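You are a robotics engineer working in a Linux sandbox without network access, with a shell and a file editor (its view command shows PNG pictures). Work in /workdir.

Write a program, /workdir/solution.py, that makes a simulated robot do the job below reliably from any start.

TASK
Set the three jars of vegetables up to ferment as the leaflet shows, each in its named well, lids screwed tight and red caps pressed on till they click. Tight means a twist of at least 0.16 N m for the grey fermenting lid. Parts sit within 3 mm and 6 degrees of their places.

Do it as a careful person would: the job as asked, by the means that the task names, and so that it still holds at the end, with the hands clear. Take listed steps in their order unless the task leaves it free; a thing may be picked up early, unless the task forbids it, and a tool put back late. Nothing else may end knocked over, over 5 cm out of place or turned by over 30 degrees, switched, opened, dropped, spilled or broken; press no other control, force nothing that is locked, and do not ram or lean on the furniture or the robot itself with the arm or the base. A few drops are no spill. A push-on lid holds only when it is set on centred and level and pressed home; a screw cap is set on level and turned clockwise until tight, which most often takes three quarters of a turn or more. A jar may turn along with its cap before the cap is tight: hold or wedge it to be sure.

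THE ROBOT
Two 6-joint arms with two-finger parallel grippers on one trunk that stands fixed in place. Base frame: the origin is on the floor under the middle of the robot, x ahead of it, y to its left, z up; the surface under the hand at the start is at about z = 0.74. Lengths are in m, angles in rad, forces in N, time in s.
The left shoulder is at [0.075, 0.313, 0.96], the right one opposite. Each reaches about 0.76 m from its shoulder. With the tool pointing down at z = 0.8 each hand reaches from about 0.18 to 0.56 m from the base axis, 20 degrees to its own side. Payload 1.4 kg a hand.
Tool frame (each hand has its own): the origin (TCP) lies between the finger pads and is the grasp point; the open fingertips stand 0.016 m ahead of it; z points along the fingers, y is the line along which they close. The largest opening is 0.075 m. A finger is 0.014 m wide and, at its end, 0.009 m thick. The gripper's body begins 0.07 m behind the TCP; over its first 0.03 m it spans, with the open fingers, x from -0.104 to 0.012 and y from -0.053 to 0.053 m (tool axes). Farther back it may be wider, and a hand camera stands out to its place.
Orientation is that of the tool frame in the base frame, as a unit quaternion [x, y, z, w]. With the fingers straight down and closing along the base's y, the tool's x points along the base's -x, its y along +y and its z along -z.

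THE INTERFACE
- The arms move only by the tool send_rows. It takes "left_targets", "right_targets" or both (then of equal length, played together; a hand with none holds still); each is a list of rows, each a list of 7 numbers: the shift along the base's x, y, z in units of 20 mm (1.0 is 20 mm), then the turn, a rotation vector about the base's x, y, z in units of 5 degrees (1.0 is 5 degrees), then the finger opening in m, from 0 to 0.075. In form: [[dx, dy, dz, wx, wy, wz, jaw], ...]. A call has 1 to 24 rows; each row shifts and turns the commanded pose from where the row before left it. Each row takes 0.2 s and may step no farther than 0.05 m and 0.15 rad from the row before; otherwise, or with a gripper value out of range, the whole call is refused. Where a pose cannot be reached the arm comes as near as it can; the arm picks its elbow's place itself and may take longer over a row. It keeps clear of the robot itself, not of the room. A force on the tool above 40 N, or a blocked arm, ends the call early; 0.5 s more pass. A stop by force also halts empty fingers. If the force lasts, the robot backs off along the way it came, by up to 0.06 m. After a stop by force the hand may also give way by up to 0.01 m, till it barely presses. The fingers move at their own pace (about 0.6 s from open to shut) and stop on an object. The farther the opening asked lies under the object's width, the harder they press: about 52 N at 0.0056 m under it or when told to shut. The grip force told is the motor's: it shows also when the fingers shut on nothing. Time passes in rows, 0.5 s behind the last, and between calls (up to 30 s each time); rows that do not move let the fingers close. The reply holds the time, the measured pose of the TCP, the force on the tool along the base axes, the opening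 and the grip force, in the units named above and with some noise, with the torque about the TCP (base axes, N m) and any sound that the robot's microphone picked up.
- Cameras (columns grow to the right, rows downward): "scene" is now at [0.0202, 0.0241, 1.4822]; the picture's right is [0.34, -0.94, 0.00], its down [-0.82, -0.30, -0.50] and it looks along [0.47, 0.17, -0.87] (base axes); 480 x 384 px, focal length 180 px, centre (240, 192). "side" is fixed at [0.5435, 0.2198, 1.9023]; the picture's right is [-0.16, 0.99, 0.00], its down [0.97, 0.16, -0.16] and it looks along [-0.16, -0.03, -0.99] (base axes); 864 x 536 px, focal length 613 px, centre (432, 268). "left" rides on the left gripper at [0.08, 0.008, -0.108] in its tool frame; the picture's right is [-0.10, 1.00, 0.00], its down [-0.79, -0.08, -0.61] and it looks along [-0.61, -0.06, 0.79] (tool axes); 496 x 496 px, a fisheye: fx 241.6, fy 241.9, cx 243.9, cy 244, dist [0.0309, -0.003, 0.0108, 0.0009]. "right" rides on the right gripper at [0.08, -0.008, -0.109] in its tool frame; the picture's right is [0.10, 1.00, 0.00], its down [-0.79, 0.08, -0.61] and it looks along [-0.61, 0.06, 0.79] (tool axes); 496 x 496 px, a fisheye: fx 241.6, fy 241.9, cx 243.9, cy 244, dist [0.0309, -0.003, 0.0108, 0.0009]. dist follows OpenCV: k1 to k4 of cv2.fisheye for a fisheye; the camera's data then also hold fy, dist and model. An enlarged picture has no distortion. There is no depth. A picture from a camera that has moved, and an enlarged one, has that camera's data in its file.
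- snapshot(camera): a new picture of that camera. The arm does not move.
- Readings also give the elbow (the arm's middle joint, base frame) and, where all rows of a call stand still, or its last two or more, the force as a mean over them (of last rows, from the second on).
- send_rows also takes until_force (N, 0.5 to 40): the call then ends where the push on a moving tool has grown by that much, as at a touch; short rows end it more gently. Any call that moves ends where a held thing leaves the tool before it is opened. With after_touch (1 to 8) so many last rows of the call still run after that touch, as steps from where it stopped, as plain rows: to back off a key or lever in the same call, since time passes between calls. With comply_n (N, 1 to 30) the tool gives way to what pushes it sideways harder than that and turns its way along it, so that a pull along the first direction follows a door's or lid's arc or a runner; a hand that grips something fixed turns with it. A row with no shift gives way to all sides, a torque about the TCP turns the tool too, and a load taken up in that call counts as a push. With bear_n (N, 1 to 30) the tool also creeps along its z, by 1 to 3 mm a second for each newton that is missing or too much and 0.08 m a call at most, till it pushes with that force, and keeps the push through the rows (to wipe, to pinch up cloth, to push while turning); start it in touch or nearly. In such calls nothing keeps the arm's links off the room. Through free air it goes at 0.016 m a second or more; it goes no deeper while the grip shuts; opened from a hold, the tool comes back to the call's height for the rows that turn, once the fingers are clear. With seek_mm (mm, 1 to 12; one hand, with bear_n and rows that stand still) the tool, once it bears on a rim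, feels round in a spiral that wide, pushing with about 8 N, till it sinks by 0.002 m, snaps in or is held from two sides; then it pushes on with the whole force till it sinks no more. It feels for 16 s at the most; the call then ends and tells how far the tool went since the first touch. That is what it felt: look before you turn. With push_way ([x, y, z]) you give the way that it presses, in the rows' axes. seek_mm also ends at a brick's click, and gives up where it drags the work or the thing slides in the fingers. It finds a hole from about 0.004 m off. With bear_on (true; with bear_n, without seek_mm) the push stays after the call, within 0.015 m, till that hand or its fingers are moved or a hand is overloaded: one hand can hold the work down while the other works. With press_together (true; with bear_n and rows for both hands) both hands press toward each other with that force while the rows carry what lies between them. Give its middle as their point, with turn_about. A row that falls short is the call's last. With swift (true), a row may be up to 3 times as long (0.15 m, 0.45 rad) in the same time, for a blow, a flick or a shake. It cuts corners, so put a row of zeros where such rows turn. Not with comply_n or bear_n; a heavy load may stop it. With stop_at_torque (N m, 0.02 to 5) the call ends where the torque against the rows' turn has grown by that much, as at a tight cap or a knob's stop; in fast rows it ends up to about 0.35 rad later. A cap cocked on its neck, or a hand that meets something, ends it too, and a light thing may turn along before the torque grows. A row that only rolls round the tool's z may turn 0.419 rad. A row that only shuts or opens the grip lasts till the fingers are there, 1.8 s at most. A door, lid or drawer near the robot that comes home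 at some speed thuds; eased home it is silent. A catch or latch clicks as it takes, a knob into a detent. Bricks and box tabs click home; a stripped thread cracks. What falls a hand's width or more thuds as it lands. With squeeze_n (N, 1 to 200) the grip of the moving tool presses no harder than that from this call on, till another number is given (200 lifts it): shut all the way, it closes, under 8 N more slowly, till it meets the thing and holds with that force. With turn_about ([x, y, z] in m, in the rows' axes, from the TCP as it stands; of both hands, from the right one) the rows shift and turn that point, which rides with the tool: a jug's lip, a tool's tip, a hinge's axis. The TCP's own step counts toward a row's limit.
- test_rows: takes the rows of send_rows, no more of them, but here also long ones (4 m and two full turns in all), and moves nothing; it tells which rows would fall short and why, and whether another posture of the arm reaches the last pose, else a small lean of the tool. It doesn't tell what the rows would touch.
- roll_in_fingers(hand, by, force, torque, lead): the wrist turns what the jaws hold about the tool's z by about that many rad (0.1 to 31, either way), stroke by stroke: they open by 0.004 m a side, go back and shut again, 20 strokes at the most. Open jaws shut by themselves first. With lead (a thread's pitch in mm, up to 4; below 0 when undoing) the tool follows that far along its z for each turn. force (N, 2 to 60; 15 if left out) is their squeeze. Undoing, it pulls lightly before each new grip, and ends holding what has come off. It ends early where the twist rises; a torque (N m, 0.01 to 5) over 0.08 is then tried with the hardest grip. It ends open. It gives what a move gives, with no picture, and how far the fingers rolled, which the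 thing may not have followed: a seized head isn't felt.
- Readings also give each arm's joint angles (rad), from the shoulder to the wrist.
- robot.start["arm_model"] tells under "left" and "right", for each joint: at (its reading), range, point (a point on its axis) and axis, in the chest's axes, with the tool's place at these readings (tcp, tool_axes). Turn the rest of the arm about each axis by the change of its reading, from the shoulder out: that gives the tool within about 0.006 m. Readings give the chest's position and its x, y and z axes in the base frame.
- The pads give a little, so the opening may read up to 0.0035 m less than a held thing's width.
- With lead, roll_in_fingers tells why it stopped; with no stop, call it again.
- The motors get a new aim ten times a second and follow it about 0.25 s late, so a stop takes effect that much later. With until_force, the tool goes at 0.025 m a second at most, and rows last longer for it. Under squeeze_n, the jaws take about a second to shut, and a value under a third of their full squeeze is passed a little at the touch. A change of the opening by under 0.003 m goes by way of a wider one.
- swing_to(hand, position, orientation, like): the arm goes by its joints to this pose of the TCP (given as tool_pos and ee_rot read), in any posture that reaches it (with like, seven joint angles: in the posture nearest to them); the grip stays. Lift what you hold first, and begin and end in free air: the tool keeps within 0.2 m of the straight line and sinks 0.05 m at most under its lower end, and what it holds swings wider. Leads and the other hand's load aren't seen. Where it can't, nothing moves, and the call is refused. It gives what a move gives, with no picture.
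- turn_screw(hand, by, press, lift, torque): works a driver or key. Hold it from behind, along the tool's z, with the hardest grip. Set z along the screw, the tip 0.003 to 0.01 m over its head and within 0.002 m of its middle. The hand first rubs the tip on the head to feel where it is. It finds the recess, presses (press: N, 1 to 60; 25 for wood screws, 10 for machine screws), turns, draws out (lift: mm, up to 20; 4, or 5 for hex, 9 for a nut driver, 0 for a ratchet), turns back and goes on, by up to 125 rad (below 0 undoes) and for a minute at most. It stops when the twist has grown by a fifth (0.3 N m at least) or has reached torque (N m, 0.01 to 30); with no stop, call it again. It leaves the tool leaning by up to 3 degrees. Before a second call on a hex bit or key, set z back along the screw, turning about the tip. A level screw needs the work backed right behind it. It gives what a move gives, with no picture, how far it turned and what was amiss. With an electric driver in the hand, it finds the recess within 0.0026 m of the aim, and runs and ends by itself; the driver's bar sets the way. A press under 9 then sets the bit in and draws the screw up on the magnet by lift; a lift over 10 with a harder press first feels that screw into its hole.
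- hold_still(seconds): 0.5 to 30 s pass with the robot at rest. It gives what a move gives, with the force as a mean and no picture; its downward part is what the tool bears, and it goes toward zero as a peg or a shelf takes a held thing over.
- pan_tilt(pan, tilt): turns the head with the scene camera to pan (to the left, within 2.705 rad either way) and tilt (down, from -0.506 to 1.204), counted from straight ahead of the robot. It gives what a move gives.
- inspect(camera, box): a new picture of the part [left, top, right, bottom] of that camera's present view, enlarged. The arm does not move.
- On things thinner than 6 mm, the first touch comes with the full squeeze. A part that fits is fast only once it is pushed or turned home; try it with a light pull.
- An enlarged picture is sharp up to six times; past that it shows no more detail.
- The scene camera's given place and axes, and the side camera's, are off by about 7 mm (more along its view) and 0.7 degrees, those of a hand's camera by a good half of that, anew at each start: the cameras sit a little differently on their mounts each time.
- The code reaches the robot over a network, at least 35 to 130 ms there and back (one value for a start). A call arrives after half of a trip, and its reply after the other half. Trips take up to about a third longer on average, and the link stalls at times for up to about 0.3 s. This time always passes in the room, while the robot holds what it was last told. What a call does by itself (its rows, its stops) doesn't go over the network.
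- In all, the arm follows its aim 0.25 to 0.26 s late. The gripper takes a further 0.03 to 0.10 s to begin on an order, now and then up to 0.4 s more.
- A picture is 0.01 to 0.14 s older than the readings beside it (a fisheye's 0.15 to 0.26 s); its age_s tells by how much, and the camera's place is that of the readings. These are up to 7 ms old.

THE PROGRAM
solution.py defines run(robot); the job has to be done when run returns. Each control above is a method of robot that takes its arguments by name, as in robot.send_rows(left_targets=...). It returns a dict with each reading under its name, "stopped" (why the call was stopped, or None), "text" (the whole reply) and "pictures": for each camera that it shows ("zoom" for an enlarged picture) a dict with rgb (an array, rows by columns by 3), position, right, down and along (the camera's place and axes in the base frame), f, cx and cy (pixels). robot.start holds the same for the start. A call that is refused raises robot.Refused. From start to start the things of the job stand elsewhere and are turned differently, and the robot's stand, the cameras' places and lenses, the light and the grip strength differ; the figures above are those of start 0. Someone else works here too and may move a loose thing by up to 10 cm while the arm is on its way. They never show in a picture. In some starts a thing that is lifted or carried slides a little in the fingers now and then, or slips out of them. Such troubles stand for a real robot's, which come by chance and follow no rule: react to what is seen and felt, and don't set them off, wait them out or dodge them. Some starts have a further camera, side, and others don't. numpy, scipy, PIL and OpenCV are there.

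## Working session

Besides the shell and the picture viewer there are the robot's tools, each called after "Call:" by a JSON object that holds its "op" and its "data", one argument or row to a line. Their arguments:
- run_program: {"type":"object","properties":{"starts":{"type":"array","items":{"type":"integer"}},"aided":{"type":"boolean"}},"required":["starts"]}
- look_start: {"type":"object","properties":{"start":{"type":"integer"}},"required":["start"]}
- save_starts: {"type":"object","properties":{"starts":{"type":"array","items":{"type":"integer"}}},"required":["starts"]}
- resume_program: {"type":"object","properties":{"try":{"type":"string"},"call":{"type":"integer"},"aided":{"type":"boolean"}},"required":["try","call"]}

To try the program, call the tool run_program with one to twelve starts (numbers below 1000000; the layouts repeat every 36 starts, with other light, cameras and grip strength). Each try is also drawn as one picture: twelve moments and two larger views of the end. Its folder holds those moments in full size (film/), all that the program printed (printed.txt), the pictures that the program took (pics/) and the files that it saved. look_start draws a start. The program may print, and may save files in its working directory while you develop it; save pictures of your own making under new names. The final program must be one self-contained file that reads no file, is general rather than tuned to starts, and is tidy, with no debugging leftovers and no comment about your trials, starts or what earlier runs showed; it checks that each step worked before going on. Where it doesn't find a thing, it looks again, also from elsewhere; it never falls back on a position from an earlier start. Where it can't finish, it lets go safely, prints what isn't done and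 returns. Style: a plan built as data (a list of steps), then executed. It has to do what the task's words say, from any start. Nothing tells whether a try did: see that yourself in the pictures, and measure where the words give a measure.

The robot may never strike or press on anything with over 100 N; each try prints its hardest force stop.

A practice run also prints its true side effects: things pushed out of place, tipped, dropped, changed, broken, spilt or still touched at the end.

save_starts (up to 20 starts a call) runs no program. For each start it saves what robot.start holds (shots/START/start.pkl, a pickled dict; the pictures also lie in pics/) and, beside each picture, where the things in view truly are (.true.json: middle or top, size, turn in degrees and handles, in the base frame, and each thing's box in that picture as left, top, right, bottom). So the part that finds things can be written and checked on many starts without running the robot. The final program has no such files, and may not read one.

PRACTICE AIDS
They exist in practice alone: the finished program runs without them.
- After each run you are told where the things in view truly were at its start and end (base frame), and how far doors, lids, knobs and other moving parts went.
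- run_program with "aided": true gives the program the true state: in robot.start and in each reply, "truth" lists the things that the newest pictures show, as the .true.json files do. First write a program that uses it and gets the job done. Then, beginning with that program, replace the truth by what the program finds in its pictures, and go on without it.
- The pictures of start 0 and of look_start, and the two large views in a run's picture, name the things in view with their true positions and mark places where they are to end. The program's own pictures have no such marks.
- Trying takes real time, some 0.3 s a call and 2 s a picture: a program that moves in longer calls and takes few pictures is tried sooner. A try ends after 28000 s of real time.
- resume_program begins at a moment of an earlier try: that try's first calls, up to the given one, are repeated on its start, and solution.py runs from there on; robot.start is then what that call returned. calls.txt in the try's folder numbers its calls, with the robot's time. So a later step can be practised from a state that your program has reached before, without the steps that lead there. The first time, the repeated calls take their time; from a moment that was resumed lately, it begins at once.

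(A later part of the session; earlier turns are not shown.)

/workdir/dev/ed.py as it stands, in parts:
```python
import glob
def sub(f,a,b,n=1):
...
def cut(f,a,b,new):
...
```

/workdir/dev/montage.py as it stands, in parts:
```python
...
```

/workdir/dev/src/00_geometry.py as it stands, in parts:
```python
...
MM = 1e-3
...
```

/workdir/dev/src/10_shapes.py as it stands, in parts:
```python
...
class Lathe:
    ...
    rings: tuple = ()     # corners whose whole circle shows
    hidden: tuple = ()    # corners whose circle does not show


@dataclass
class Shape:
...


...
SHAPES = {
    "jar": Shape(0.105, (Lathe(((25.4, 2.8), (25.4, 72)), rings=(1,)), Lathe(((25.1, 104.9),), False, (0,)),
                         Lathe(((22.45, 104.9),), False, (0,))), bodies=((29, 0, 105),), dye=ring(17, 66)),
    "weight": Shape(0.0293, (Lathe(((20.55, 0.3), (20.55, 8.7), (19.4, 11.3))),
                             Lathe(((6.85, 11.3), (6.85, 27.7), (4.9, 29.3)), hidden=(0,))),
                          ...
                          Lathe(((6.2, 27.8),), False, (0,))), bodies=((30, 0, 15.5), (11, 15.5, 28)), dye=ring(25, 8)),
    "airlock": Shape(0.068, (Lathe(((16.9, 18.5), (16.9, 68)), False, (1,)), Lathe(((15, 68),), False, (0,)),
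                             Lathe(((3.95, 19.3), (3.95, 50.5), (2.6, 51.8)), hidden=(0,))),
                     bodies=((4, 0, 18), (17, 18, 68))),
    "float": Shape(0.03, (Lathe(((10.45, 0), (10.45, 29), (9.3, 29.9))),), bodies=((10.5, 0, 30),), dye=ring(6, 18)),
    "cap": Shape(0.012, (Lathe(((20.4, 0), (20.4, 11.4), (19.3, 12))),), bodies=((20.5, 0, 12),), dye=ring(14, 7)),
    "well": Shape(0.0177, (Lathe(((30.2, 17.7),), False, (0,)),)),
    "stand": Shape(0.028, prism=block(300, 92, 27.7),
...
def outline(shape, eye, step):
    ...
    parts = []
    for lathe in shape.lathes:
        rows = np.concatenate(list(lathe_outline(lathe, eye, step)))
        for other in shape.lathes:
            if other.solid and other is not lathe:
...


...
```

```bash
cd /workdir/dev; cp -r src /tmp/src_021; cat > e1.py <<'EOF'
from ed import *
sub('10','''    hidden: tuple = ()    # corners whose circle does not show
''','''    hidden: tuple = ()    # corners whose circle does not show
    faint: bool = False   # shows only in close pictures
''')
cut('10','    "jar": Shape(0.105','    "weight": Shape(','''    "jar": Shape(0.105, (Lathe(((26.3, 2.8), (26.3, 70.6)), rings=(1,)), Lathe(((25.6, 103.9),), False, (0,)),
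                         Lathe(((22.85, 103.9),), False, (0,)), Lathe(((29.1, 25), (29.1, 84)), False, (), (0, 1), True)),
                 bodies=((29, 0, 105),), dye=ring(17, 66)),
''')
sub('10','Lathe(((16.9, 18.5), (16.9, 68)), False, (1,)), Lathe(((15, 68),), False, (0,)),','Lathe(((16.95, 18.5), (16.95, 68)), False, (1,)), Lathe(((15.05, 68),), False, (0,)),')
sub('10','Lathe(((10.45, 0), (10.45, 29), (9.3, 29.9)))','Lathe(((10.5, 0), (10.5, 29), (9.3, 29.9)))')
sub('10','Lathe(((30.2, 17.7),), False, (0,))','Lathe(((30.4, 17.7),), False, (0,))')
sub('10','''    for lathe in shape.lathes:
        rows = np.concatenate(list(lathe_outline(lathe, eye, step)))
''','''    for lathe in (lathe for lathe in shape.lathes if step < 1.8 * MM or not lathe.faint):
        rows = np.concatenate(list(lathe_outline(lathe, eye, step)))
''')
EOF
python e1.py; cat > r1.py <<'EOF'
# replay checkpoints with new code, open loop (same replies), and report base-held errors at the 2nd look of each fitting
from rp import *
import sys,io,re
run=sys.argv[1];kinds=sys.argv[2].split(',')
cks=checkpoints(run);out=[]
for a,b in zip(cks,cks[1:]):
    W,plan=restore(run,a,b);st=W.next_step(plan)
    if not st or st.kind not in kinds or W.trouble or st.tries: continue
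    for t in W.sight.things: t.shape=SHAPES[t.kind]
    LOG=io.StringIO()
    try: W.attempt(st)
    except End as e: pass
    L=[m for l in LOG.getvalue().split('\n') for m in [re.search(r' (\w+)-true\[(.*?)\].* (\w+)\*-true\[(.*?)\]',l)] if m]
    if len(L)>1: m=L[1];print(run[-8:],st,m[1],m[3],(np.array(m[2].split(),float)-np.array(m[4].split(),float)).round(1))
EOF
for s in 1 4 5 7; do python r1.py 021_start$s weight,lid > /tmp/r1_$s.txt 2>&1 & done; wait; cat /tmp/r1_*.txt; nproc; free -g
```

```text
STEP weight for the kraut  try 0 call 94 cpu 1 wall 0
PICK weight left at[350.1 631.1 754.6] cost 0.16 tilt 15 short 0 spot None
  drv 96 l n32 at[349.3 629.4 818.7] miss[1.2 0.6 2.5] F[-1.9 -2.4 0.4] Tz 0.03 w 34.1  
  look 97 wei:0.97 wei:0.90 wei:0.98 lid:0.88 
  look 98 wei:0.82[0.4 0.5 -0.7]  wei-true[2.1 -10.5 -0.6] lean 0.0/0
  drv 99 l n6 at[349.5 630.4 776.1] miss[1.1 1.1 -1.2] F[0.0 0.5 1.9] Tz -0.01 w 34.1  
  look 100 wei:0.67[0.7 -0.1 0.1]  wei-true[2.1 -10.5 -0.6] lean 0.0/0
  drv 101 l n1 at[347.6 628.7 774.2] miss[-0.7 -0.7 -1.3] F[0.2 -2.2 0.5] Tz 0.02 w 34.1  
  grip 102 (0.0,) -> 12.4 f 55.1 moved[0.8 1.4 1.0]
  drv 103 l n5 at[348.4 629.6 798.1] miss[-0.1 -0.4 -2.1] F[0.4 -0.6 -2.9] Tz 0.02 w 12.4  
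  drv 104 l n20 at[365.0 354.0 915.5] miss[0.9 -0.4 0.5] F[-0.3 0.7 0.8] Tz 0.01 w 12.4  
  look 105 sta:0.78 wei:0.93 wei:0.72 flo:0.99 cap:0.84 lid:0.89 lid:0.98 wei:0.93 jar:0.68 jar:0.79 wel:0.83 wel:0.93 jar:0.79 wel:0.81 
  look 106 jar:0.85[-0.2 -0.1 0.2] wei:0.87[0.1 0.0 0.2]  jar-true[-3.7 -10.6 0.4] lean 0.2/0 wei*-true[-3.5 -10.1 -0.2] lean 0.9/0
  drv 107 l n5 at[362.4 353.8 892.7] miss[-0.1 -1.2 -0.1] F[0.0 -0.5 0.2] Tz -0.01 w 12.4  
  look 108 jar:0.88[-0.2 -0.1 0.4] wei:0.86[0.5 0.0 -0.5]  jar-true[-3.8 -10.7 0.5] lean 0.2/0 wei*-true[-3.8 -10.5 0.2] lean 0.7/0
  drv 109 l n3 at[361.1 354.6 894.6] miss[-2.2 -0.4 13.1] F[2.4 0.6 -0.3] Tz 0.02 w 12.4 p0  foot 860.5 true 369 364 875 -64 0
  drv 110 l n4 at[362.5 354.7 881.9] miss[-1.0 -0.1 -0.2] F[-2.3 0.0 -1.3] Tz -0.01 w 12.4 p0  foot 847.7 true 369 365 862 -64 2
  drv 111 l n10 at[361.8 353.7 861.2] miss[-0.8 -1.3 1.0] F[0.3 -0.5 0.5] Tz 0.04 w 12.4 p0  foot 827.0 true 369 365 842 -64 1
  look 112 jar:0.89[-0.2 -0.3 -0.1] wei:0.89[0.2 -0.0 -0.5]  jar-true[-3.8 -10.7 0.5] lean 0.2/0 wei*-true[-3.7 -10.3 -0.6] lean 0.4/1
  drv 113 l n1 at[361.9 355.0 861.5] miss[-0.6 0.1 1.3] F[2.7 0.8 -0.5] Tz 0.02 w 12.4  
  drv 114 l n1 at[361.9 355.0 861.5] miss[-0.6 0.2 1.2] F[1.9 0.3 -0.8] Tz 0.00 w 12.4  
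  drv 115 l n1 at[360.8 354.8 861.1] miss[-1.7 -0.0 0.9] F[2.6 1.3 -0.4] Tz -0.01 w 12.4  
  drv 116 l n1 at[359.6 353.9 861.4] miss[-2.7 -0.9 1.2] F[3.4 1.0 0.2] Tz -0.01 w 18.6  
  drv 117 l n1 at[358.9 353.4 910.6] miss[-3.4 -2.0 50.8] F[0.8 0.5 -1.7] Tz 0.02 w 18.6  
TROUBLE Hindered('the left arm did not get where it should') at ['fit:404', 'drive_home:351', 'settle:136', 'shift:126', 'drive:82']
weight for the kraut: the left arm did not get where it should
STEP weight for the beet  try 0 call 118 cpu 7 wall 14
PICK weight left at[290.2 525.3 754.9] cost 0.16 tilt 15 short 0 spot None
  drv 119 l n16 at[287.4 523.0 815.6] miss[-0.5 0.4 -1.0] F[-1.0 -0.3 0.5] Tz 0.02 w 33.4  
  look 120 sta:0.81 wei:0.92 lid:0.95 wel:0.89 
  look 121 wei:0.83[-0.1 -0.2 -0.2]  wei-true[-0.8 -8.7 -0.1] lean 0.1/0
  drv 122 l n8 at[288.4 524.0 778.4] miss[0.2 0.8 0.8] F[0.1 -0.8 1.6] Tz -0.01 w 33.4  
  look 123 wei:0.75[-0.0 -0.2 0.0]  wei-true[-0.8 -8.7 -0.1] lean 0.1/0
  drv 124 l n1 at[288.5 522.8 776.3] miss[0.4 -0.5 0.4] F[-0.6 -0.8 1.1] Tz 0.02 w 33.4  
  grip 125 (0.0,) -> 11.8 f 54.7 moved[-0.0 0.0 -0.2]
  drv 126 l n6 at[288.2 521.7 800.9] miss[-0.4 -1.1 -0.2] F[-0.8 0.9 -1.7] Tz -0.02 w 11.8  
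  drv 128 l n24 at[363.2 254.5 917.7] miss[1.2 -1.2 1.8] F[-0.2 -0.1 1.0] Tz 0.01 w 11.9  
  look 129 sta:0.82 wei:0.94 wei:0.81 cap:0.89 flo:0.97 lid:0.90 lid:0.85 cap:1.00 jar:0.69 jar:0.76 jar:0.83 wel:0.88 wel:0.90 wel:0.78 air:0.66 
  look 130 jar:0.90[1.0 0.1 -0.1] wei:0.95[0.7 0.1 -0.6]  jar-true[-5.4 -10.4 0.8] lean 0.1/0 wei*-true[-5.4 -9.8 0.1] lean 0.3/1
  drv 131 l n6 at[358.6 257.2 894.6] miss[-2.8 0.6 -0.9] F[0.5 0.1 0.7] Tz 0.05 w 11.9  
  look 132 jar:0.85[0.8 0.0 -0.2] wei:0.93[0.1 -0.0 -0.2]  jar-true[-5.4 -10.4 0.7] lean 0.2/0 wei*-true[-5.4 -10.4 -0.4] lean 0.3/1
  drv 133 l n1 at[358.4 256.1 897.2] miss[-2.7 -0.7 1.4] F[0.1 -0.3 -1.7] Tz 0.00 w 11.9  
  drv 134 l n1 at[358.4 256.6 894.8] miss[-2.8 0.1 -1.0] F[-2.1 0.8 -0.5] Tz -0.02 w 11.9  
  drv 135 l n1 at[358.3 256.8 896.1] miss[-2.8 0.2 0.4] F[1.0 -0.7 -1.2] Tz 0.02 w 11.9  
  drv 136 l n3 at[361.0 257.6 888.4] miss[-1.6 1.3 3.8] F[-2.0 -0.5 9.4] Tz 0.03 w 12.4 p0  foot 851.8 true 369 267 868 76 8
  drv 137 l n3 at[360.8 256.2 897.2] miss[-0.4 -0.4 1.6] F[1.8 0.5 -1.0] Tz 0.01 w 12.4  
  look 138 jar:0.86[0.5 -0.4 0.4] wei:0.96[-2.1 0.3 0.2]  jar-true[-5.4 -10.4 0.8] lean 0.2/0 wei*-true[-4.5 -10.7 -0.0] lean 6.8/7
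  drv 139 l n9 at[355.8 258.2 896.0] miss[-3.5 1.3 1.0] F[1.3 -0.6 -1.0] Tz -0.04 w 12.4  
  drv 140 l n1 at[356.2 258.0 894.6] miss[-3.2 1.2 -0.5] F[-2.5 0.8 -1.5] Tz 0.04 w 12.4  
  drv 141 l n1 at[356.9 256.1 896.3] miss[-2.4 -0.7 1.3] F[2.8 -0.6 0.7] Tz 0.02 w 12.4  
  drv 141 l n1 at[356.9 256.1 896.3] miss[-2.4 -0.7 1.3] F[2.8 -0.6 0.7] Tz 0.02 w 12.4  
STEP weight for the carrot  try 0 call 165 cpu 12 wall 25
PICK weight left at[427.4 689.9 754.5] cost 0.27 tilt 20 short 0 spot None
  drv 167 l n37 at[422.7 689.0 815.6] miss[-1.9 1.7 -0.1] F[-3.6 -3.7 0.4] Tz 0.05 w 33.3  
  look 168 wei:0.94 lid:0.98 
  look 169 wei:0.84[0.4 0.4 -0.4]  wei-true[3.5 -11.8 -0.6] lean 0.0/0
  drv 170 l n7 at[425.0 687.7 777.6] miss[0.0 0.2 0.5] F[0.4 0.5 0.9] Tz -0.03 w 33.3  
  look 171 wei:0.72[0.1 -0.5 0.8]  wei-true[3.4 -11.9 -0.5] lean 0.1/0
  grip 172 (0.0,) -> 11.7 f 55.0 moved[0.4 -1.1 -1.5]
  drv 173 l n5 at[425.2 685.3 797.5] miss[-0.4 -1.2 -3.3] F[-0.2 -0.4 -2.5] Tz 0.01 w 11.7  
  drv 175 l n27 at[361.0 154.1 916.5] miss[1.1 -1.4 0.5] F[1.5 -1.7 0.0] Tz 0.02 w 11.8  
  look 176 sta:0.81 wei:0.84 wei:0.86 cap:0.96 cap:0.72 flo:0.89 lid:0.84 cap:1.00 lid:0.85 flo:0.96 jar:0.78 jar:0.72 wel:0.94 wel:0.87 wel:0.89 air:0.52 
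  look 177 jar:0.87[0.9 -0.7 0.2] wei:0.93[0.4 -0.0 -0.3]  jar-true[-8.2 -9.6 0.8] lean 0.1/0 wei*-true[-7.5 -9.7 -0.0] lean 0.6/1
  drv 178 l n5 at[356.4 156.9 894.3] miss[-3.0 1.1 -0.7] F[0.3 0.0 1.1] Tz -0.03 w 11.8  
  look 179 jar:0.83[0.6 0.8 -0.6] wei:0.89[0.1 -0.1 -0.2]  jar-true[-8.1 -9.6 0.8] lean 0.1/0 wei*-true[-7.3 -9.7 -0.4] lean 0.2/1
  drv 180 l n1 at[356.3 157.0 894.7] miss[-2.9 1.1 -0.3] F[-0.3 -0.4 -0.5] Tz 0.00 w 11.8  
  drv 181 l n1 at[356.3 157.0 894.7] miss[-2.8 1.2 -0.3] F[-0.7 0.6 -0.8] Tz 0.02 w 11.8  
  drv 182 l n1 at[356.9 157.4 894.8] miss[-2.2 1.6 -0.2] F[-2.1 1.1 -1.4] Tz 0.02 w 11.8  
  drv 183 l n3 at[359.2 154.8 885.4] miss[-1.2 -0.5 1.5] F[-1.9 1.4 -0.8] Tz -0.02 w 11.8 p0  foot 849.6 true 371 164 864 127 2
  drv 184 l n11 at[358.6 155.5 863.8] miss[-0.7 -0.3 1.9] F[0.3 0.2 -0.7] Tz -0.06 w 11.8 p0  foot 828.1 true 370 163 843 127 0
  look 185 jar:0.88[0.6 -0.5 -0.4] wei:0.87[-0.1 -0.0 -0.1]  jar-true[-8.1 -9.6 0.7] lean 0.1/0 wei*-true[-7.2 -9.6 -0.4] lean 0.1/0
  drv 186 l n1 at[358.2 155.5 864.2] miss[-1.1 -0.4 2.3] F[-2.1 0.9 -1.3] Tz 0.01 w 11.8  
  drv 187 l n1 at[358.4 155.9 864.4] miss[-0.9 0.2 2.5] F[-1.2 1.1 -1.1] Tz -0.00 w 11.8  
  drv 188 l n1 at[358.4 155.9 863.2] miss[-0.9 0.2 1.3] F[1.1 -0.5 0.7] Tz 0.01 w 11.8  
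  drv 189 l n1 at[358.5 155.6 863.5] miss[-0.7 -0.1 1.6] F[-0.3 -0.3 -0.6] Tz 0.00 w 11.8  
  drv 190 l n1 at[358.4 156.0 864.2] miss[-0.7 0.3 2.3] F[1.6 -0.9 -1.5] Tz 0.00 w 11.8  
  drv 191 l n1 at[358.0 156.0 862.7] miss[-1.1 0.3 0.8] F[1.8 -1.1 -0.1] Tz 0.04 w 11.8  
  grip 192 (0.0187,) -> 18.5 f 0.5 moved[-0.6 0.3 -0.7]
  drv 193 l n9 at[358.2 155.8 912.4] miss[0.5 -0.4 0.5] F[1.6 -0.3 -1.0] Tz 0.05 w 18.5  
  look 194 jar:0.92[0.2 -0.1 0.3] wei:0.77[-1.5 0.6 -0.4]  jar-true[-7.8 -9.6 0.7] lean 0.1/0 wei-true[-8.3 -10.1 -0.8] lean 0.7/0
STEP lid for the kraut  try 0 call 194 cpu 18 wall 37
PICK lid left at[490.1 430.4 753.8] cost 0.05 tilt 15 short 0 spot None
  drv 195 l n19 at[486.1 431.2 803.1] miss[-1.1 1.1 -0.1] F[-3.1 -0.9 0.1] Tz 0.04 w 75.0  
  look 196 sta:0.92 lid:0.97 flo:0.99 cap:1.00 
  look 197 lid:0.90[0.2 -0.0 -0.2]  lid-true[-1.7 -13.5 -0.3] lean 0.1/0
  drv 198 l n7 at[486.6 430.5 761.5] miss[-0.9 0.3 -0.1] F[-3.2 -0.6 1.4] Tz -0.01 w 75.0  
  look 199 lid:0.83[0.8 -0.6 -0.4]  lid-true[-1.7 -13.4 -0.3] lean 0.1/0
  drv 200 l n1 at[487.9 430.9 760.0] miss[0.2 0.9 0.6] F[-2.3 -0.5 2.0] Tz -0.01 w 75.0  
  grip 201 (0.0,) -> 58.3 f 54.8 moved[0.3 1.1 0.2]
  drv 202 l n5 at[489.1 432.0 784.9] miss[0.8 -0.1 -0.4] F[-0.1 0.3 -1.5] Tz -0.02 w 58.3  
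  drv 203 l n19 at[364.8 354.1 901.2] miss[1.4 0.1 0.5] F[-0.3 -0.3 2.1] Tz -0.03 w 58.3  
  look 204 sta:0.82 lid:0.91 wei:0.60 wei:0.87 wei:0.72 flo:0.99 cap:0.87 lid:0.85 jar:0.62 jar:0.83 wel:0.95 wel:0.92 jar:0.85 wel:0.81 
  look 205 jar:0.89[0.0 0.0 0.3] lid:0.94[0.5 0.1 -0.2]  jar-true[-3.7 -10.4 0.8] lean 0.1/0 lid*-true[-3.5 -9.6 -0.9] lean 0.7/0
  drv 206 l n6 at[360.8 354.3 880.4] miss[-1.5 0.4 1.0] F[-1.3 -0.4 1.2] Tz 0.01 w 58.3  
  look 207 jar:0.94[-0.4 0.5 0.3] lid:0.90[0.2 0.0 -0.1]  jar-true[-3.7 -10.4 0.8] lean 0.1/0 lid*-true[-4.0 -9.9 -1.2] lean 0.5/0
  drv 208 l n1 at[358.3 352.9 881.3] miss[-3.7 -1.2 1.8] F[2.2 1.2 -0.9] Tz 0.02 w 58.3  
  drv 209 l n2 at[359.4 353.7 880.3] miss[-2.6 -0.3 0.7] F[-2.1 -0.8 -0.3] Tz 0.02 w 58.3  
  drv 210 l n1 at[364.1 355.0 871.9] miss[1.9 1.1 -8.1] F[-1.7 -1.2 11.8] Tz -0.02 w 58.3  
  drv 211 l n1 at[360.2 354.4 878.7] miss[-2.4 0.2 10.5] F[1.9 0.9 -0.6] Tz -0.03 w 58.3 p0  foot 858.4 true 366 365 873 9 5 jar 369 365 802 66 0
  drv 211 l n3 at[360.2 354.4 878.7] miss[-2.5 0.2 10.6] F[1.9 0.9 -0.6] Tz -0.03 w 58.3 p0  foot 858.4 true 366 365 873 9 5 jar 369 365 802 66 0
STEP weight for the beet  try 0 call 141 cpu 1 wall 2
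PICK weight left at[385.0 353.4 754.7] cost 0.16 tilt 15 short 0 spot None
  drv 142 l n23 at[382.3 352.8 816.3] miss[-0.0 -0.3 0.5] F[-2.4 1.0 0.7] Tz 0.02 w 33.7  
  look 143 sta:0.75 wei:0.75 wei:0.89 lid:0.89 lid:0.79 wel:0.99 wel:0.79 air:0.85 
  look 144 wei:0.84[0.1 -0.2 -0.6]  wei-true[13.2 -10.7 -0.3] lean 0.1/0
  drv 145 l n8 at[383.0 353.6 777.9] miss[0.6 1.0 0.3] F[0.6 0.4 0.6] Tz -0.03 w 33.7  
  look 146 wei:0.85[0.1 0.0 -0.2]  wei-true[13.3 -10.8 -0.3] lean 0.1/0
  drv 147 l n1 at[381.7 352.5 775.0] miss[-0.9 -0.3 -0.6] F[-1.0 -0.4 0.3] Tz -0.03 w 33.7  
  grip 148 (0.0,) -> 12.1 f 54.1 moved[0.7 0.6 0.1]
  drv 149 l n6 at[382.8 353.4 800.8] miss[0.4 0.4 0.7] F[-0.3 -1.2 -2.3] Tz 0.01 w 12.1  
  drv 150 l n18 at[376.7 154.6 914.9] miss[-0.3 -0.6 -0.1] F[0.9 0.3 0.9] Tz -0.05 w 12.2  
  look 151 sta:0.83 wei:0.80 wei:0.72 lid:0.88 cap:1.00 cap:0.96 cap:1.00 lid:0.68 flo:0.99 jar:0.72 wel:0.90 jar:0.80 wel:0.99 wel:0.90 
  look 152 jar:0.90[0.1 -0.1 0.1] wei:0.84[0.2 0.0 0.2]  jar-true[9.9 -10.3 0.7] lean 0.1/0 wei*-true[11.2 -10.5 -0.7] lean 0.3/0
  drv 153 l n5 at[377.2 156.5 895.4] miss[0.3 0.2 0.4] F[1.6 -1.2 0.8] Tz 0.03 w 12.2  
  look 154 jar:0.88[0.4 0.4 -0.0] wei:0.89[0.2 -0.2 -0.2]  jar-true[10.0 -10.3 0.7] lean 0.1/0 wei*-true[11.2 -11.0 -1.6] lean 0.5/0
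  drv 155 l n3 at[374.9 155.8 896.3] miss[-2.5 -0.4 11.9] F[2.0 -0.7 -1.3] Tz -0.00 w 12.2 p0  foot 860.5 true 368 165 876 51 0
  drv 156 l n4 at[374.5 158.0 895.6] miss[-3.0 1.6 11.3] F[1.0 -1.2 -0.8] Tz -0.02 w 12.2 p0  foot 859.7 true 367 167 875 51 0
  drv 157 l n3 at[374.9 157.0 888.1] miss[-2.0 0.7 -6.7] F[-2.9 1.4 11.2] Tz 0.00 w 12.2  
STEP weight for the carrot  try 0 call 188 cpu 7 wall 13
PICK weight left at[372.5 454.6 754.7] cost 0.16 tilt 15 short 0 spot None
  drv 190 l n29 at[370.4 453.4 816.2] miss[1.0 0.2 0.1] F[-0.2 0.2 0.6] Tz -0.03 w 33.6  
  look 191 sta:0.95 wei:0.83 lid:0.98 wel:0.99 
  look 192 wei:0.81[-0.3 0.1 -0.2]  wei-true[14.6 -10.3 -0.3] lean 0.1/0
  drv 193 l n7 at[370.6 453.0 777.9] miss[0.7 -0.5 0.3] F[-0.6 1.2 0.7] Tz -0.02 w 33.6  
  look 194 wei:0.80[0.6 -0.5 -0.1]  wei-true[14.4 -10.2 -0.3] lean 0.1/0
  drv 195 l n1 at[369.3 453.1 776.4] miss[-0.6 -0.5 0.7] F[-0.7 0.5 1.5] Tz -0.02 w 33.6  
  grip 196 (0.0,) -> 12.5 f 54.4 moved[-0.0 0.2 0.1]
  drv 197 l n5 at[369.4 452.8 800.8] miss[0.1 -0.4 -0.7] F[0.4 0.6 -2.0] Tz -0.00 w 12.5  
  drv 199 l n26 at[374.9 55.6 916.6] miss[-0.3 -2.3 0.6] F[-0.1 -0.1 0.6] Tz -0.03 w 12.5  
  look 200 sta:0.78 wei:0.86 wei:0.91 lid:0.79 cap:0.97 lid:0.93 cap:0.97 flo:0.94 flo:0.89 jar:0.77 jar:0.73 wel:0.90 wel:0.89 air:0.76 
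  look 201 jar:0.86[-1.1 0.8 0.9] wei:0.89[0.0 0.0 0.2]  jar-true[9.1 -10.2 0.5] lean 0.2/0 wei*-true[8.7 -10.5 -0.4] lean 1.2/1
  drv 202 l n5 at[375.1 60.2 895.3] miss[-0.2 1.9 -0.7] F[-0.9 0.7 -0.1] Tz -0.00 w 12.5  
  look 203 jar:0.87[0.3 0.1 0.6] wei:0.86[0.0 0.1 0.1]  jar-true[9.1 -10.2 0.6] lean 0.2/0 wei*-true[8.7 -10.9 -0.6] lean 0.7/1
  drv 204 l n1 at[374.1 57.7 895.9] miss[-0.9 -0.2 -0.2] F[0.3 0.2 -2.6] Tz -0.02 w 12.5  
  drv 205 l n3 at[375.2 57.9 885.6] miss[-0.6 0.4 0.4] F[-2.6 0.5 -0.8] Tz -0.03 w 12.5 p0  foot 848.5 true 369 66 864 175 1
  drv 206 l n10 at[374.4 59.7 863.3] miss[-0.9 1.6 0.3] F[1.6 0.0 -0.7] Tz -0.03 w 12.5 p0  foot 826.3 true 368 67 841 176 1
  look 207 jar:0.89[-0.0 -0.3 0.5] wei:0.86[-0.2 0.3 0.3]  jar-true[9.1 -10.2 0.6] lean 0.2/0 wei*-true[9.4 -10.2 -0.2] lean 0.2/1
  drv 208 l n1 at[374.2 59.7 864.5] miss[-0.9 1.6 1.4] F[2.3 -1.6 -0.1] Tz -0.02 w 12.5  
  drv 209 l n1 at[374.0 59.6 863.3] miss[-1.1 1.5 0.3] F[2.6 -1.9 -1.2] Tz -0.04 w 12.5  
  drv 210 l n1 at[372.8 59.4 863.2] miss[-2.2 1.2 0.2] F[2.2 -0.9 -1.4] Tz -0.01 w 18.2  
  drv 211 l n1 at[374.1 58.7 913.9] miss[-1.1 0.6 51.0] F[-0.2 0.6 -1.8] Tz 0.02 w 18.2  
TROUBLE Hindered('the left arm did not get where it should') at ['fit:404', 'drive_home:351', 'settle:136', 'shift:126', 'drive:82']
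weight for the carrot: the left arm did not get where it should
STEP lid for the beet  try 0 call 212 cpu 12 wall 23
PICK lid left at[494.9 253.3 753.7] cost 0.22 tilt 15 short 0 spot None
  drv 213 l n14 at[490.8 255.6 803.0] miss[-1.2 1.8 -0.6] F[-3.5 0.6 0.6] Tz -0.00 w 74.7  
  look 214 sta:0.99 lid:0.99 lid:0.94 lid:0.74 wel:0.99 wel:0.84 air:0.87 
  look 215 lid:0.84[-0.3 0.0 -0.4] 
  drv 216 l n2 at[491.8 254.0 802.9] miss[-0.3 0.1 0.7] F[-3.4 0.9 -0.4] Tz -0.00 w 74.7  
  drv 217 l n7 at[491.4 253.5 760.6] miss[-0.7 -0.3 -0.7] F[-0.4 0.2 0.9] Tz -0.04 w 74.7  
  look 218 lid:0.77[0.4 0.1 0.2] 
  drv 219 l n1 at[491.3 254.6 759.6] miss[-0.6 0.7 0.3] F[-2.2 0.8 0.8] Tz 0.03 w 74.7  
  grip 220 (0.0,) -> 58.4 f 54.1 moved[0.8 0.1 -0.2]
  drv 221 l n5 at[492.7 254.1 783.7] miss[0.5 -0.5 -0.7] F[1.2 -0.9 -2.1] Tz 0.00 w 58.4  
  drv 223 l n30 at[380.7 156.5 900.7] miss[0.8 -0.3 0.4] F[-0.2 0.4 0.4] Tz 0.02 w 58.4  
  look 224 sta:0.94 lid:0.95 wei:0.83 wei:0.82 lid:0.86 cap:0.99 jar:0.66 wel:0.99 wel:0.83 air:0.83 
  look 225 jar:0.82[0.6 -0.4 -0.0] lid:0.93[-0.0 -0.3 -0.1]  jar-true[9.7 -10.1 0.9] lean 0.2/0
  drv 226 l n5 at[380.4 158.6 879.8] miss[0.0 0.8 0.5] F[-0.1 -0.5 1.0] Tz -0.01 w 58.4  
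  look 227 jar:0.84[0.8 0.6 -0.3] lid:0.88[0.0 -0.0 0.0]  jar-true[9.7 -10.1 0.9] lean 0.2/0
  drv 228 l n3 at[380.4 158.2 868.1] miss[-0.5 0.5 -0.3] F[-1.8 0.6 0.3] Tz 0.01 w 58.4 p0  foot 848.0 true [] jar 370 165 802 109 0
  drv 229 l n6 at[379.4 157.9 866.4] miss[-1.0 -0.0 1.1] F[2.3 0.2 1.2] Tz 0.03 w 58.4 p0  foot 846.3 true [] jar 369 165 803 109 0
  drv 230 l n3 at[378.8 158.1 865.5] miss[-0.6 0.2 -0.9] F[-0.3 1.0 9.9] Tz 0.00 w 58.4 p8  foot 845.4 true [] jar 369 165 803 109 0
< truncated lines 163-338 >
...5.6] miss[-0.2 -0.6 0.9] F[-4.8 -1.0 -0.1] Tz -0.01 w 33.3  
  drv 178 l n6 at[602.9 503.2 772.3] miss[-3.9 -1.1 -4.8] F[2.9 0.9 0.3] Tz 0.01 w 33.3  
  look 179 wei:0.88[0.2 -0.1 -1.1]  wei-true[-7.9 -1.1 -0.7] lean 0.0/0
  drv 180 l n1 at[607.5 502.9 775.9] miss[0.8 -1.4 1.4] F[-5.2 -1.9 1.2] Tz -0.01 w 33.3  
  drv 181 l n1 at[607.9 504.8 775.7] miss[1.0 0.5 1.2] F[-2.2 -0.6 0.0] Tz -0.05 w 33.3  
  drv 182 l n1 at[605.3 503.2 772.9] miss[-1.6 -1.0 -2.0] F[2.6 0.1 -0.1] Tz -0.01 w 33.3  
  grip 183 (0.0,) -> 12.2 f 55.1 moved[0.0 0.0 0.0]
  drv 184 l n5 at[604.1 503.1 796.1] miss[-1.2 -0.2 -1.8] F[-0.3 0.2 -2.0] Tz 0.01 w 12.2  
  drv 186 l n35 at[404.7 9.1 912.0] miss[-0.5 -1.4 0.4] F[-0.3 0.2 1.0] Tz -0.00 w 12.2  
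  look 187 sta:0.73 wei:0.86[2.7 0.4 2.0] wei:0.75 lid:0.91 flo:0.99 wei:0.77 cap:0.96 flo:0.99 lid:0.86 flo:0.66 lid:0.76 jar:0.87 jar:0.83 wel:0.75 wel:0.83 jar:0.88 wel:0.76 air:0.68 air:0.84 
  look 188 jar:0.89[-0.3 0.5 0.6] wei:0.92[0.4 0.1 0.0]  jar-true[-9.1 -2.9 0.8] lean 0.2/0 wei*-true[-7.7 -2.6 -0.7] lean 1.0/1
  drv 189 l n5 at[402.3 8.9 889.6] miss[-1.3 -0.6 -0.5] F[-0.6 2.1 -1.0] Tz -0.06 w 12.2  
  look 190 jar:0.83[-0.7 -1.9 -0.0] wei:0.87[0.1 0.2 -0.2]  jar-true[-9.1 -2.9 0.8] lean 0.2/0 wei*-true[-7.8 -2.8 0.1] lean 0.6/0
  drv 191 l n1 at[401.3 7.9 890.7] miss[-1.9 -1.7 0.3] F[1.2 -1.7 -0.5] Tz -0.01 w 12.2  
  drv 192 l n1 at[402.2 10.5 889.4] miss[-0.9 1.1 -1.2] F[1.0 -2.2 0.1] Tz -0.02 w 12.2  
  drv 193 l n1 at[400.4 9.2 890.1] miss[-2.8 -0.4 -0.4] F[0.4 -1.2 -1.5] Tz -0.02 w 12.2  
  drv 194 l n3 at[404.3 9.4 879.6] miss[0.5 0.4 0.1] F[-2.8 2.6 -1.1] Tz -0.01 w 12.2 p0  foot 848.4 true 420 14 863 18 1
  drv 195 l n9 at[402.6 8.2 858.5] miss[-1.0 -1.0 1.2] F[1.0 0.2 1.7] Tz -0.03 w 12.2 p0  foot 827.4 true 419 14 842 18 1
  look 196 jar:0.96[-1.0 -0.4 0.8] wei:0.77[0.4 0.3 -0.3]  jar-true[-8.1 -2.9 -0.2] lean 0.2/1 wei*-true[-7.1 -2.0 -0.6] lean 0.8/1
  grip 197 (0.0187,) -> 12.2 f 54.7 moved[-0.3 -0.3 1.0]
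  drv 198 l n8 at[401.6 9.4 856.5] miss[-1.9 0.1 -52.9] F[-0.9 2.5 -1.3] Tz -0.04 w 12.2  
TROUBLE Hindered('the left arm did not get where it should') at ['fit:407', 'rise:119', 'glide:112', 'drive:82']
weight for the carrot: the left arm did not get where it should
STEP lid for the kraut  try 0 call 203 cpu 18 wall 37
PICK lid left at[390.6 -100.7 754.0] cost 0.01 tilt 15 short 0 spot None
  drv 205 l n30 at[386.4 -99.8 804.4] miss[-0.6 -1.6 0.7] F[-0.4 -0.8 0.4] Tz -0.03 w 75.0  
  look 206 sta:0.77 wei:0.82 lid:0.90 flo:0.99 cap:0.99 flo:0.95 jar:0.81 wel:0.93 air:0.53 
  look 207 lid:0.79[-0.4 0.8 0.1]  lid-true[-8.2 -3.6 -0.0] lean 0.1/0
  drv 208 l n2 at[390.8 -100.7 803.0] miss[1.9 -2.2 0.9] F[-2.7 3.2 -0.1] Tz 0.02 w 75.0  
  drv 209 l n1 at[387.4 -97.0 800.9] miss[-1.5 1.5 -1.9] F[2.7 -3.6 -0.7] Tz 0.02 w 75.0  
  drv 210 l n6 at[389.5 -99.4 762.4] miss[0.4 -0.7 0.9] F[-1.7 1.5 1.6] Tz 0.04 w 75.0  
  look 211 lid:0.83[0.7 0.3 -0.1]  lid-true[-8.2 -3.7 -0.0] lean 0.1/0
  drv 212 l n1 at[389.5 -98.6 759.2] miss[0.5 -0.0 -0.5] F[-2.4 2.0 0.2] Tz 0.02 w 75.0  
  grip 213 (0.0,) -> 58.2 f 54.7 moved[0.0 -0.8 -0.1]
  drv 214 l n5 at[389.8 -98.8 783.0] miss[0.2 0.7 -1.2] F[1.9 -1.7 -1.7] Tz -0.01 w 58.2  
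  drv 216 l n29 at[409.5 211.9 898.5] miss[-0.6 -0.4 -0.2] F[0.4 0.1 0.3] Tz -0.00 w 58.2  
  look 217 sta:0.75 lid:0.84 wei:0.84[2.0 -1.3 -4.7] wei:0.77 cap:0.98 wei:0.58 lid:0.78 flo:0.86 jar:0.74 wel:0.89 jar:0.74 wel:0.85 jar:0.60 wel:0.65 air:0.79 
  look 218 jar:0.82[-0.2 0.6 0.8] lid:0.86[0.5 -0.2 -0.1]  jar-true[-9.3 -3.1 0.8] lean 0.0/0 lid*-true[-8.9 -3.1 -0.8] lean 0.8/1
  drv 219 l n5 at[406.2 213.4 876.6] miss[-2.0 0.9 -1.4] F[-2.1 0.8 -0.4] Tz -0.04 w 58.2  
  look 220 jar:0.91[-0.3 -0.6 0.8] lid:0.84[0.1 -0.0 0.0]  jar-true[-9.3 -3.2 0.9] lean 0.0/0 lid*-true[-8.9 -3.6 -0.8] lean 0.1/0
  drv 221 l n1 at[407.9 212.6 878.4] miss[-0.0 0.0 0.4] F[2.4 -0.6 0.0] Tz 0.02 w 58.2  
  drv 222 l n3 at[407.8 213.1 876.7] miss[-0.9 0.8 10.6] F[-0.6 0.6 0.6] Tz -0.02 w 58.2 p0  foot 858.1 true 419 216 873 -42 0 jar 420 215 802 -35 0
  drv 223 l n3 at[408.5 213.0 865.9] miss[-0.2 0.7 -1.2] F[-2.1 1.0 0.5] Tz -0.01 w 58.2 p0  foot 847.2 true 419 216 862 -42 2 jar 419 216 802 -35 0
  drv 224 l n5 at[407.2 212.7 864.4] miss[-0.9 0.2 0.4] F[1.5 0.5 3.6] Tz 0.01 w 58.2 p0  foot 845.8 true 418 216 860 -42 0 jar 418 216 803 -35 0
  drv 225 l n3 at[406.7 213.4 863.4] miss[-0.5 0.7 -1.2] F[-0.6 -0.6 7.3] Tz -0.04 w 58.2 p8  foot 844.7 true 418 216 860 -42 0 jar 418 216 802 -35 0
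  drv 226 l n1 at[407.5 213.8 864.1] miss[0.8 0.5 0.8] F[-2.8 0.8 -0.6] Tz 0.04 w 58.2 p0  foot 845.5 true 418 216 860 -42 0 jar 418 216 803 -35 0
  drv 227 l n11 at[408.6 214.4 861.9] miss[0.1 -0.9 -1.9] F[-0.2 -0.2 16.1] Tz 0.09 w 58.2 p14  foot 843.2 true 418 216 859 -93 0 jar 418 216 802 -35 0
  drv 228 l n10 at[410.1 214.5 861.8] miss[-0.2 -1.4 -1.4] F[-0.8 -0.6 14.3] Tz 0.06 w 58.2 p14  foot 843.1 true 418 216 859 -139 0 jar 418 216 802 -35 0
  drv 229 l n3 at[410.6 215.1 863.8] miss[0.3 -0.8 0.6] F[-2.8 -0.3 -1.7] Tz 0.04 w 58.2 p0  foot 845.2 true 418 216 859 -140 0 jar 418 216 803 -36 0
  grip 230 (0.075,) -> 75.1 f 0.1 moved[0.9 1.2 0.2]
  drv 232 l n41 at[410.3 211.0 864.9] miss[0.8 1.1 -0.0] F[-1.9 0.7 1.1] Tz -0.02 w 75.1  
  look 233 lid:0.79[-0.2 -0.3 0.2]  lid-true[-7.9 -4.2 0.2] lean 0.1/0
  drv 234 l n1 at[409.4 209.4 865.1] miss[-0.4 0.3 0.2] F[2.7 -1.1 -0.1] Tz 0.05 w 75.1  
  grip 235 (0.0,) -> 58.2 f 54.9 moved[0.5 0.4 -0.0]
  drv 236 l n1 at[410.4 210.3 864.8] miss[0.5 0.5 -0.3] F[-0.8 0.4 0.1] Tz 0.01 w 58.2 p0  foot 845.0 true 418 216 859 -140 0 jar 418 216 803 -36 0
  drv 237 l n11 at[407.2 211.1 862.3] miss[-1.7 -0.5 -2.4] F[1.6 -0.9 12.1] Tz 0.03 w 58.2 p14  foot 842.5 true 418 216 859 169 0 jar 418 216 803 -36 0
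  drv 238 l n11 at[407.1 212.9 861.9] miss[-1.9 -0.6 -2.3] F[1.7 -1.1 7.4] Tz 0.07 w 58.2 p14  foot 842.1 true 418 216 858 117 0 jar 418 216 803 -37 0
  drv 239 l n11 at[408.4 213.2 860.5] miss[-2.2 -1.3 -3.3] F[-2.3 -0.2 11.3] Tz 0.09 w 58.2 p14  foot 840.7 true 419 216 857 66 0 jar 418 216 802 -37 0
  drv 240 l n10 at[410.8 212.7 860.7] miss[-1.5 -1.2 -2.7] F[-2.2 0.4 11.5] Tz 0.08 w 58.2 p14  foot 841.0 true 419 216 857 20 0 jar 419 216 803 -38 0
  drv 241 l n3 at[411.1 213.2 863.5] miss[-1.1 -0.6 0.3] F[3.6 -0.6 0.9] Tz -0.01 w 58.2 p0  foot 843.7 true 419 216 857 19 0 jar 419 216 803 -39 0
  grip 242 (0.075,) -> 75.2 f 0.1 moved[0.5 0.3 0.5]
  drv 244 l n41 at[410.9 209.1 863.0] miss[1.0 0.5 -0.4] F[-2.5 0.8 0.5] Tz -0.05 w 75.2  
  look 245 lid:0.81[-0.1 0.2 -0.3]  lid-true[-8.2 -3.8 0.4] lean 0.1/0
  drv 246 l n1 at[409.7 209.9 863.7] miss[0.1 0.4 0.6] F[3.3 -1.0 -0.7] Tz -0.01 w 75.2  
  grip 247 (0.0,) -> 58.4 f 54.5 moved[-0.5 -0.2 -0.2]
  drv 248 l n1 at[409.1 208.8 863.4] miss[-0.1 -0.9 -0.2] F[-1.4 -0.3 -0.1] Tz -0.01 w 58.4 p0  foot 843.3 true 417 216 857 19 1 jar 418 216 803 -38 1
  drv 249 l n6 at[404.8 209.7 858.1] miss[-3.3 0.4 -5.3] F[2.3 -0.8 23.9] Tz 0.06 w 58.3 p30  foot 838.0 true 418 216 857 -6 1 jar 418 216 803 -39 1
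  drv 250 l n6 at[403.9 211.2 857.2] miss[-3.4 1.1 -6.1] F[1.5 -1.3 23.0] Tz 0.19 w 58.3 p30  foot 837.1 true 418 216 856 -31 0 jar 418 216 803 -39 0
  drv 251 l n6 at[403.5 210.9 857.0] miss[-3.5 -0.4 -6.0] F[0.2 -0.8 22.7] Tz 0.38 w 58.3 p30  foot 836.9 true 418 215 856 -56 0 jar 418 215 802 -48 0
  drv 252 l n6 at[404.1 212.3 856.9] miss[-3.1 -0.1 -5.8] F[-0.6 -1.6 22.9] Tz 0.36 w 58.3 p30  foot 836.7 true 419 216 856 -81 0 jar 419 216 802 -74 0
  drv 253 l n3 at[406.5 212.4 861.8] miss[-0.6 0.1 -0.3] F[1.3 0.0 -4.2] Tz 0.02 w 58.3 p0  foot 841.7 true 418 216 856 -84 0 jar 418 216 803 -77 0
  grip 254 (0.0744,) -> 74.2 f 0.2 moved[-0.5 -0.8 0.6]
  drv 255 l n9 at[405.3 212.1 915.7] miss[-0.7 0.6 0.3] F[-0.3 -0.8 -1.8] Tz 0.03 w 74.2  
  look 256 jar:0.91[-0.5 0.1 0.9] lid:0.80[-0.3 0.0 -0.2]  jar-true[-9.2 -4.2 0.9] lean 0.0/0 lid-true[-9.2 -4.2 -0.3] lean 0.2/0
STEP lid for the beet  try 0 call 256 cpu 28 wall 52
PICK lid left at[527.3 247.9 753.8] cost 0.03 tilt 15 short 0 spot None
  drv 257 l n13 at[524.3 246.9 803.3] miss[-0.1 -1.6 1.1] F[-0.7 -0.2 0.8] Tz 0.01 w 74.2  
  look 258 sta:0.93 lid:0.95 lid:0.89 flo:0.88 wel:0.81 air:0.78 
  look 259 lid:0.80[-0.4 0.1 0.1]  lid-true[-9.6 -2.9 -0.3] lean 0.2/0
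  drv 260 l n1 at[523.7 249.1 802.4] miss[-1.1 0.4 0.1] F[-3.8 0.2 0.9] Tz 0.00 w 74.2  
  drv 261 l n6 at[525.0 248.2 760.9] miss[0.2 -0.7 -0.4] F[-1.6 -0.5 1.0] Tz 0.03 w 74.2  
  look 262 lid:0.81[-0.0 -0.9 0.7]  lid-true[-9.6 -2.9 -0.2] lean 0.1/0
  grip 263 (0.0,) -> 58.1 f 54.9 moved[0.3 -0.1 -0.0]
  drv 264 l n5 at[527.2 249.6 784.9] miss[1.6 0.7 -0.2] F[2.8 -0.2 -0.6] Tz -0.05 w 58.1  
  drv 265 l n17 at[409.0 113.2 900.0] miss[-0.2 0.4 -0.5] F[-0.8 1.1 0.9] Tz 0.02 w 58.1  
  look 266 sta:0.79 lid:0.91 lid:0.95 wei:0.84 wei:0.59 lid:0.85 flo:0.99 cap:0.90 flo:0.91 jar:0.67 wel:0.87 wel:0.86 jar:0.58 wel:0.79 air:0.77 
  look 267 jar:0.81[-0.6 0.6 0.6] lid:0.90[0.2 -0.1 0.1]  jar-true[-8.2 -4.0 0.8] lean 0.0/0 lid*-true[-8.1 -3.2 -0.4] lean 0.4/0
  drv 268 l n5 at[407.1 112.5 879.5] miss[-1.3 -1.0 -0.2] F[-0.5 0.8 1.4] Tz 0.04 w 58.1  
  look 269 jar:0.89[-0.6 -0.7 0.4] lid:0.87[0.1 -0.0 0.0]  jar-true[-8.3 -4.0 0.8] lean 0.0/0 lid*-true[-8.4 -3.3 -0.5] lean 0.3/0
  drv 270 l n3 at[408.3 114.1 868.0] miss[-0.6 0.9 -1.0] F[-1.6 1.9 -0.5] Tz 0.01 w 58.1 p0  foot 847.4 true 419 116 861 -153 1 jar 419 116 802 163 0
  drv 271 l n5 at[407.6 113.8 867.2] miss[-0.7 0.5 1.4] F[0.9 0.5 3.0] Tz 0.07 w 58.1 p0  foot 846.6 true 418 116 860 -153 0 jar 418 116 803 163 0
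  drv 272 l n3 at[407.1 114.9 865.9] miss[-0.5 1.2 -1.4] F[2.2 -0.7 8.3] Tz -0.01 w 58.1 p8  foot 845.3 true 418 116 860 -153 0 jar 418 116 803 163 0
  drv 273 l n1 at[407.6 114.4 866.9] miss[0.5 -0.6 1.1] F[0.1 -0.6 1.8] Tz -0.01 w 58.1 p0  foot 846.3 true 418 116 860 -153 0 jar 418 116 803 163 0
  drv 274 l n11 at[409.2 115.2 864.0] miss[-0.2 -0.2 -2.3] F[1.4 -0.4 16.6] Tz 0.11 w 58.1 p14  foot 843.3 true 418 116 859 156 0 jar 418 116 802 163 0
  drv 275 l n10 at[411.8 115.0 863.8] miss[0.5 -0.1 -1.8] F[1.3 -0.9 18.1] Tz 0.07 w 58.1 p14  foot 843.2 true 418 116 859 110 0 jar 418 116 803 162 0
  drv 276 l n3 at[411.8 114.5 865.9] miss[0.5 -0.7 0.4] F[-1.3 -0.9 0.7] Tz 0.09 w 58.1 p0  foot 845.3 true 418 116 859 109 0 jar 418 116 803 162 0
  grip 277 (0.075,) -> 75.2 f 0.1 moved[-0.2 1.2 -0.3]
  drv 279 l n41 at[408.2 109.4 864.2] miss[-1.1 -0.3 -0.5] F[-2.5 2.3 -0.6] Tz -0.03 w 75.2  
  look 280 lid:0.78[-0.2 -0.4 0.3]  lid-true[-8.5 -4.3 0.3] lean 0.0/0
  drv 281 l n1 at[411.0 109.5 866.0] miss[1.4 0.2 1.1] F[-1.8 0.8 -0.5] Tz -0.01 w 75.2  
  drv 282 l n1 at[409.1 109.2 864.9] miss[-0.6 -0.1 -0.2] F[2.3 -0.1 0.4] Tz -0.02 w 75.2  
  grip 283 (0.0,) -> 58.1 f 54.7 moved[0.2 0.1 -0.1]
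  drv 284 l n1 at[409.3 109.2 864.8] miss[0.0 0.0 0.0] F[0.7 0.2 -0.4] Tz 0.02 w 58.1 p0  foot 845.4 true 418 116 859 109 0 jar 418 116 803 162 0
  drv 285 l n11 at[407.0 111.5 862.4] miss[-0.5 0.7 -2.3] F[0.1 -0.5 8.3] Tz 0.04 w 58.1 p14  foot 843.0 true 418 116 859 59 0 jar 418 116 803 162 0
  drv 286 l n11 at[406.8 113.5 861.2] miss[-0.9 -0.1 -3.0] F[0.9 -2.0 11.0] Tz 0.05 w 58.1 p14  foot 841.8 true 418 116 858 7 0 jar 418 116 803 162 0
  drv 287 l n11 at[409.3 114.0 860.2] miss[-0.8 -0.9 -3.7] F[-2.1 0.0 11.6] Tz 0.07 w 58.1 p14  foot 840.8 true 419 116 857 -45 0 jar 419 116 802 162 0
  drv 288 l n10 at[411.8 113.6 860.4] miss[-0.5 -0.5 -3.0] F[-2.1 0.4 13.0] Tz 0.05 w 58.1 p14  foot 841.0 true 419 116 857 -91 0 jar 419 116 802 161 0
  drv 289 l n3 at[412.0 114.2 863.3] miss[-0.2 0.1 0.0] F[0.6 -0.1 -0.4] Tz 0.03 w 58.1 p0  foot 843.9 true 419 116 857 -92 0 jar 419 116 803 161 0
  grip 290 (0.075,) -> 75.0 f 0.0 moved[0.5 0.4 0.3]
  drv 292 l n41 at[409.6 110.7 863.0] miss[0.2 1.2 -0.6] F[-3.3 1.0 0.0] Tz -0.01 w 75.0  
  look 293 lid:0.78[0.1 0.2 -0.3]  lid-true[-8.3 -3.9 0.5] lean 0.0/0
  grip 294 (0.0,) -> 57.8 f 54.5 moved[0.2 -0.6 0.3]
  drv 295 l n1 at[409.4 109.1 863.6] miss[-0.1 -0.6 0.1] F[-1.2 2.1 -1.1] Tz -0.05 w 57.8 p0  foot 843.7 true 419 117 857 -91 0 jar 419 117 803 161 0
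  drv 296 l n6 at[405.9 111.0 858.1] miss[-2.7 1.2 -5.7] F[0.4 0.3 25.9] Tz 0.02 w 57.8 p30  foot 838.1 true 419 116 856 -116 0 jar 419 117 802 161 0
  drv 297 l n6 at[405.0 112.7 857.2] miss[-3.0 1.9 -6.4] F[0.5 -0.4 22.9] Tz 0.20 w 57.8 p30  foot 837.2 true 419 116 856 -141 0 jar 419 116 802 161 0
  drv 298 l n6 at[404.8 113.3 856.7] miss[-3.0 1.4 -6.6] F[0.2 -0.1 24.9] Tz 0.34 w 57.8 p30  foot 836.7 true 419 116 856 -166 0 jar 419 116 802 149 0
  drv 299 l n6 at[404.5 114.0 857.2] miss[-3.7 1.0 -5.9] F[-1.4 -0.1 24.6] Tz 0.35 w 57.8 p30  foot 837.2 true 418 115 856 168 0 jar 418 115 802 123 0
  drv 300 l n3 at[407.6 112.5 863.3] miss[-0.6 -0.6 0.8] F[0.7 -0.7 -4.2] Tz 0.02 w 57.8 p0  foot 843.3 true 419 116 857 166 0 jar 418 116 803 121 0
  grip 301 (0.0744,) -> 74.8 f 0.0 moved[0.3 -0.9 0.6]
  drv 302 l n9 at[407.6 112.3 916.6] miss[-0.3 0.7 -0.2] F[-0.2 -0.6 -1.5] Tz -0.03 w 74.8  
  look 303 jar:0.93[-1.0 0.8 0.7] lid:0.82[-0.3 0.3 -0.3]  jar-true[-8.1 -4.6 0.8] lean 0.1/0 lid-true[-8.1 -4.5 -0.0] lean 0.2/0
STEP lid for the carrot  try 0 call 303 cpu 36 wall 60
PICK lid left at[531.9 123.4 753.8] cost 0.30 tilt 15 short 0 spot None
  drv 304 l n23 at[530.1 124.6 803.6] miss[-0.5 -1.8 1.2] F[-0.2 0.0 0.8] Tz 0.04 w 74.8  
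  look 305 sta:0.92 lid:0.84 lid:0.95 wei:0.80 flo:0.84 wel:0.84 wel:0.87 
  look 306 lid:0.87[0.0 0.1 0.5] 
  drv 307 l n6 at[531.2 126.0 762.5] miss[0.1 0.2 1.2] F[-1.9 -0.1 1.5] Tz 0.03 w 74.8  
  look 308 lid:0.82[0.4 0.6 -0.4] 
  drv 309 l n1 at[532.7 124.7 759.9] miss[1.7 -1.2 0.5] F[-3.7 1.4 0.9] Tz 0.01 w 74.8  
  drv 310 l n1 at[531.2 126.1 759.6] miss[0.3 0.3 0.1] F[-0.1 -1.3 0.2] Tz -0.01 w 74.9  
  grip 311 (0.0,) -> 57.9 f 54.4 moved[0.0 -0.1 -0.0]
  drv 312 l n5 at[531.3 126.8 783.4] miss[-0.0 0.8 -1.2] F[-0.9 0.1 -0.3] Tz -0.02 w 57.9  
  drv 314 l n41 at[408.5 10.0 899.0] miss[-0.1 -0.8 -0.3] F[2.1 -2.7 0.2] Tz 0.02 w 57.9  
  look 315 sta:0.79 lid:0.84 wei:0.55 lid:0.90 lid:0.88 flo:0.99 cap:0.95 flo:0.99 jar:0.73 wel:0.89 wel:0.83 wel:0.81 air:0.76 
  look 316 jar:0.88[-0.5 0.6 0.2] lid:0.93[-0.1 0.0 0.3]  jar-true[-8.4 -3.1 1.1] lean 0.3/0
  drv 317 l n5 at[407.8 8.2 877.9] miss[-0.6 -0.9 0.0] F[0.0 0.3 1.4] Tz -0.02 w 57.9  
  look 318 jar:0.92[-0.9 -0.7 -0.7] lid:0.93[-0.0 -0.0 0.1]  jar-true[-8.4 -3.1 1.1] lean 0.2/0
  drv 319 l n3 at[405.8 8.4 877.2] miss[-2.9 -0.5 10.8] F[1.3 -0.5 -0.8] Tz 0.03 w 57.9 p0  foot 858.9 true [] jar 420 13 802 60 0
  drv 320 l n3 at[407.1 9.5 871.8] miss[-1.5 0.7 5.1] F[-2.8 1.9 5.7] Tz 0.00 w 57.9 p0  foot 853.4 true [] jar 420 13 803 60 0
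  drv 321 l n3 at[407.4 9.1 872.0] miss[-1.0 -0.2 -6.1] F[-0.9 1.6 5.7] Tz 0.03 w 57.9  
2
               total        used        free      shared  buff/cache   available
Mem:               3           0           3           0           0           3
Swap:              0           0           0
```

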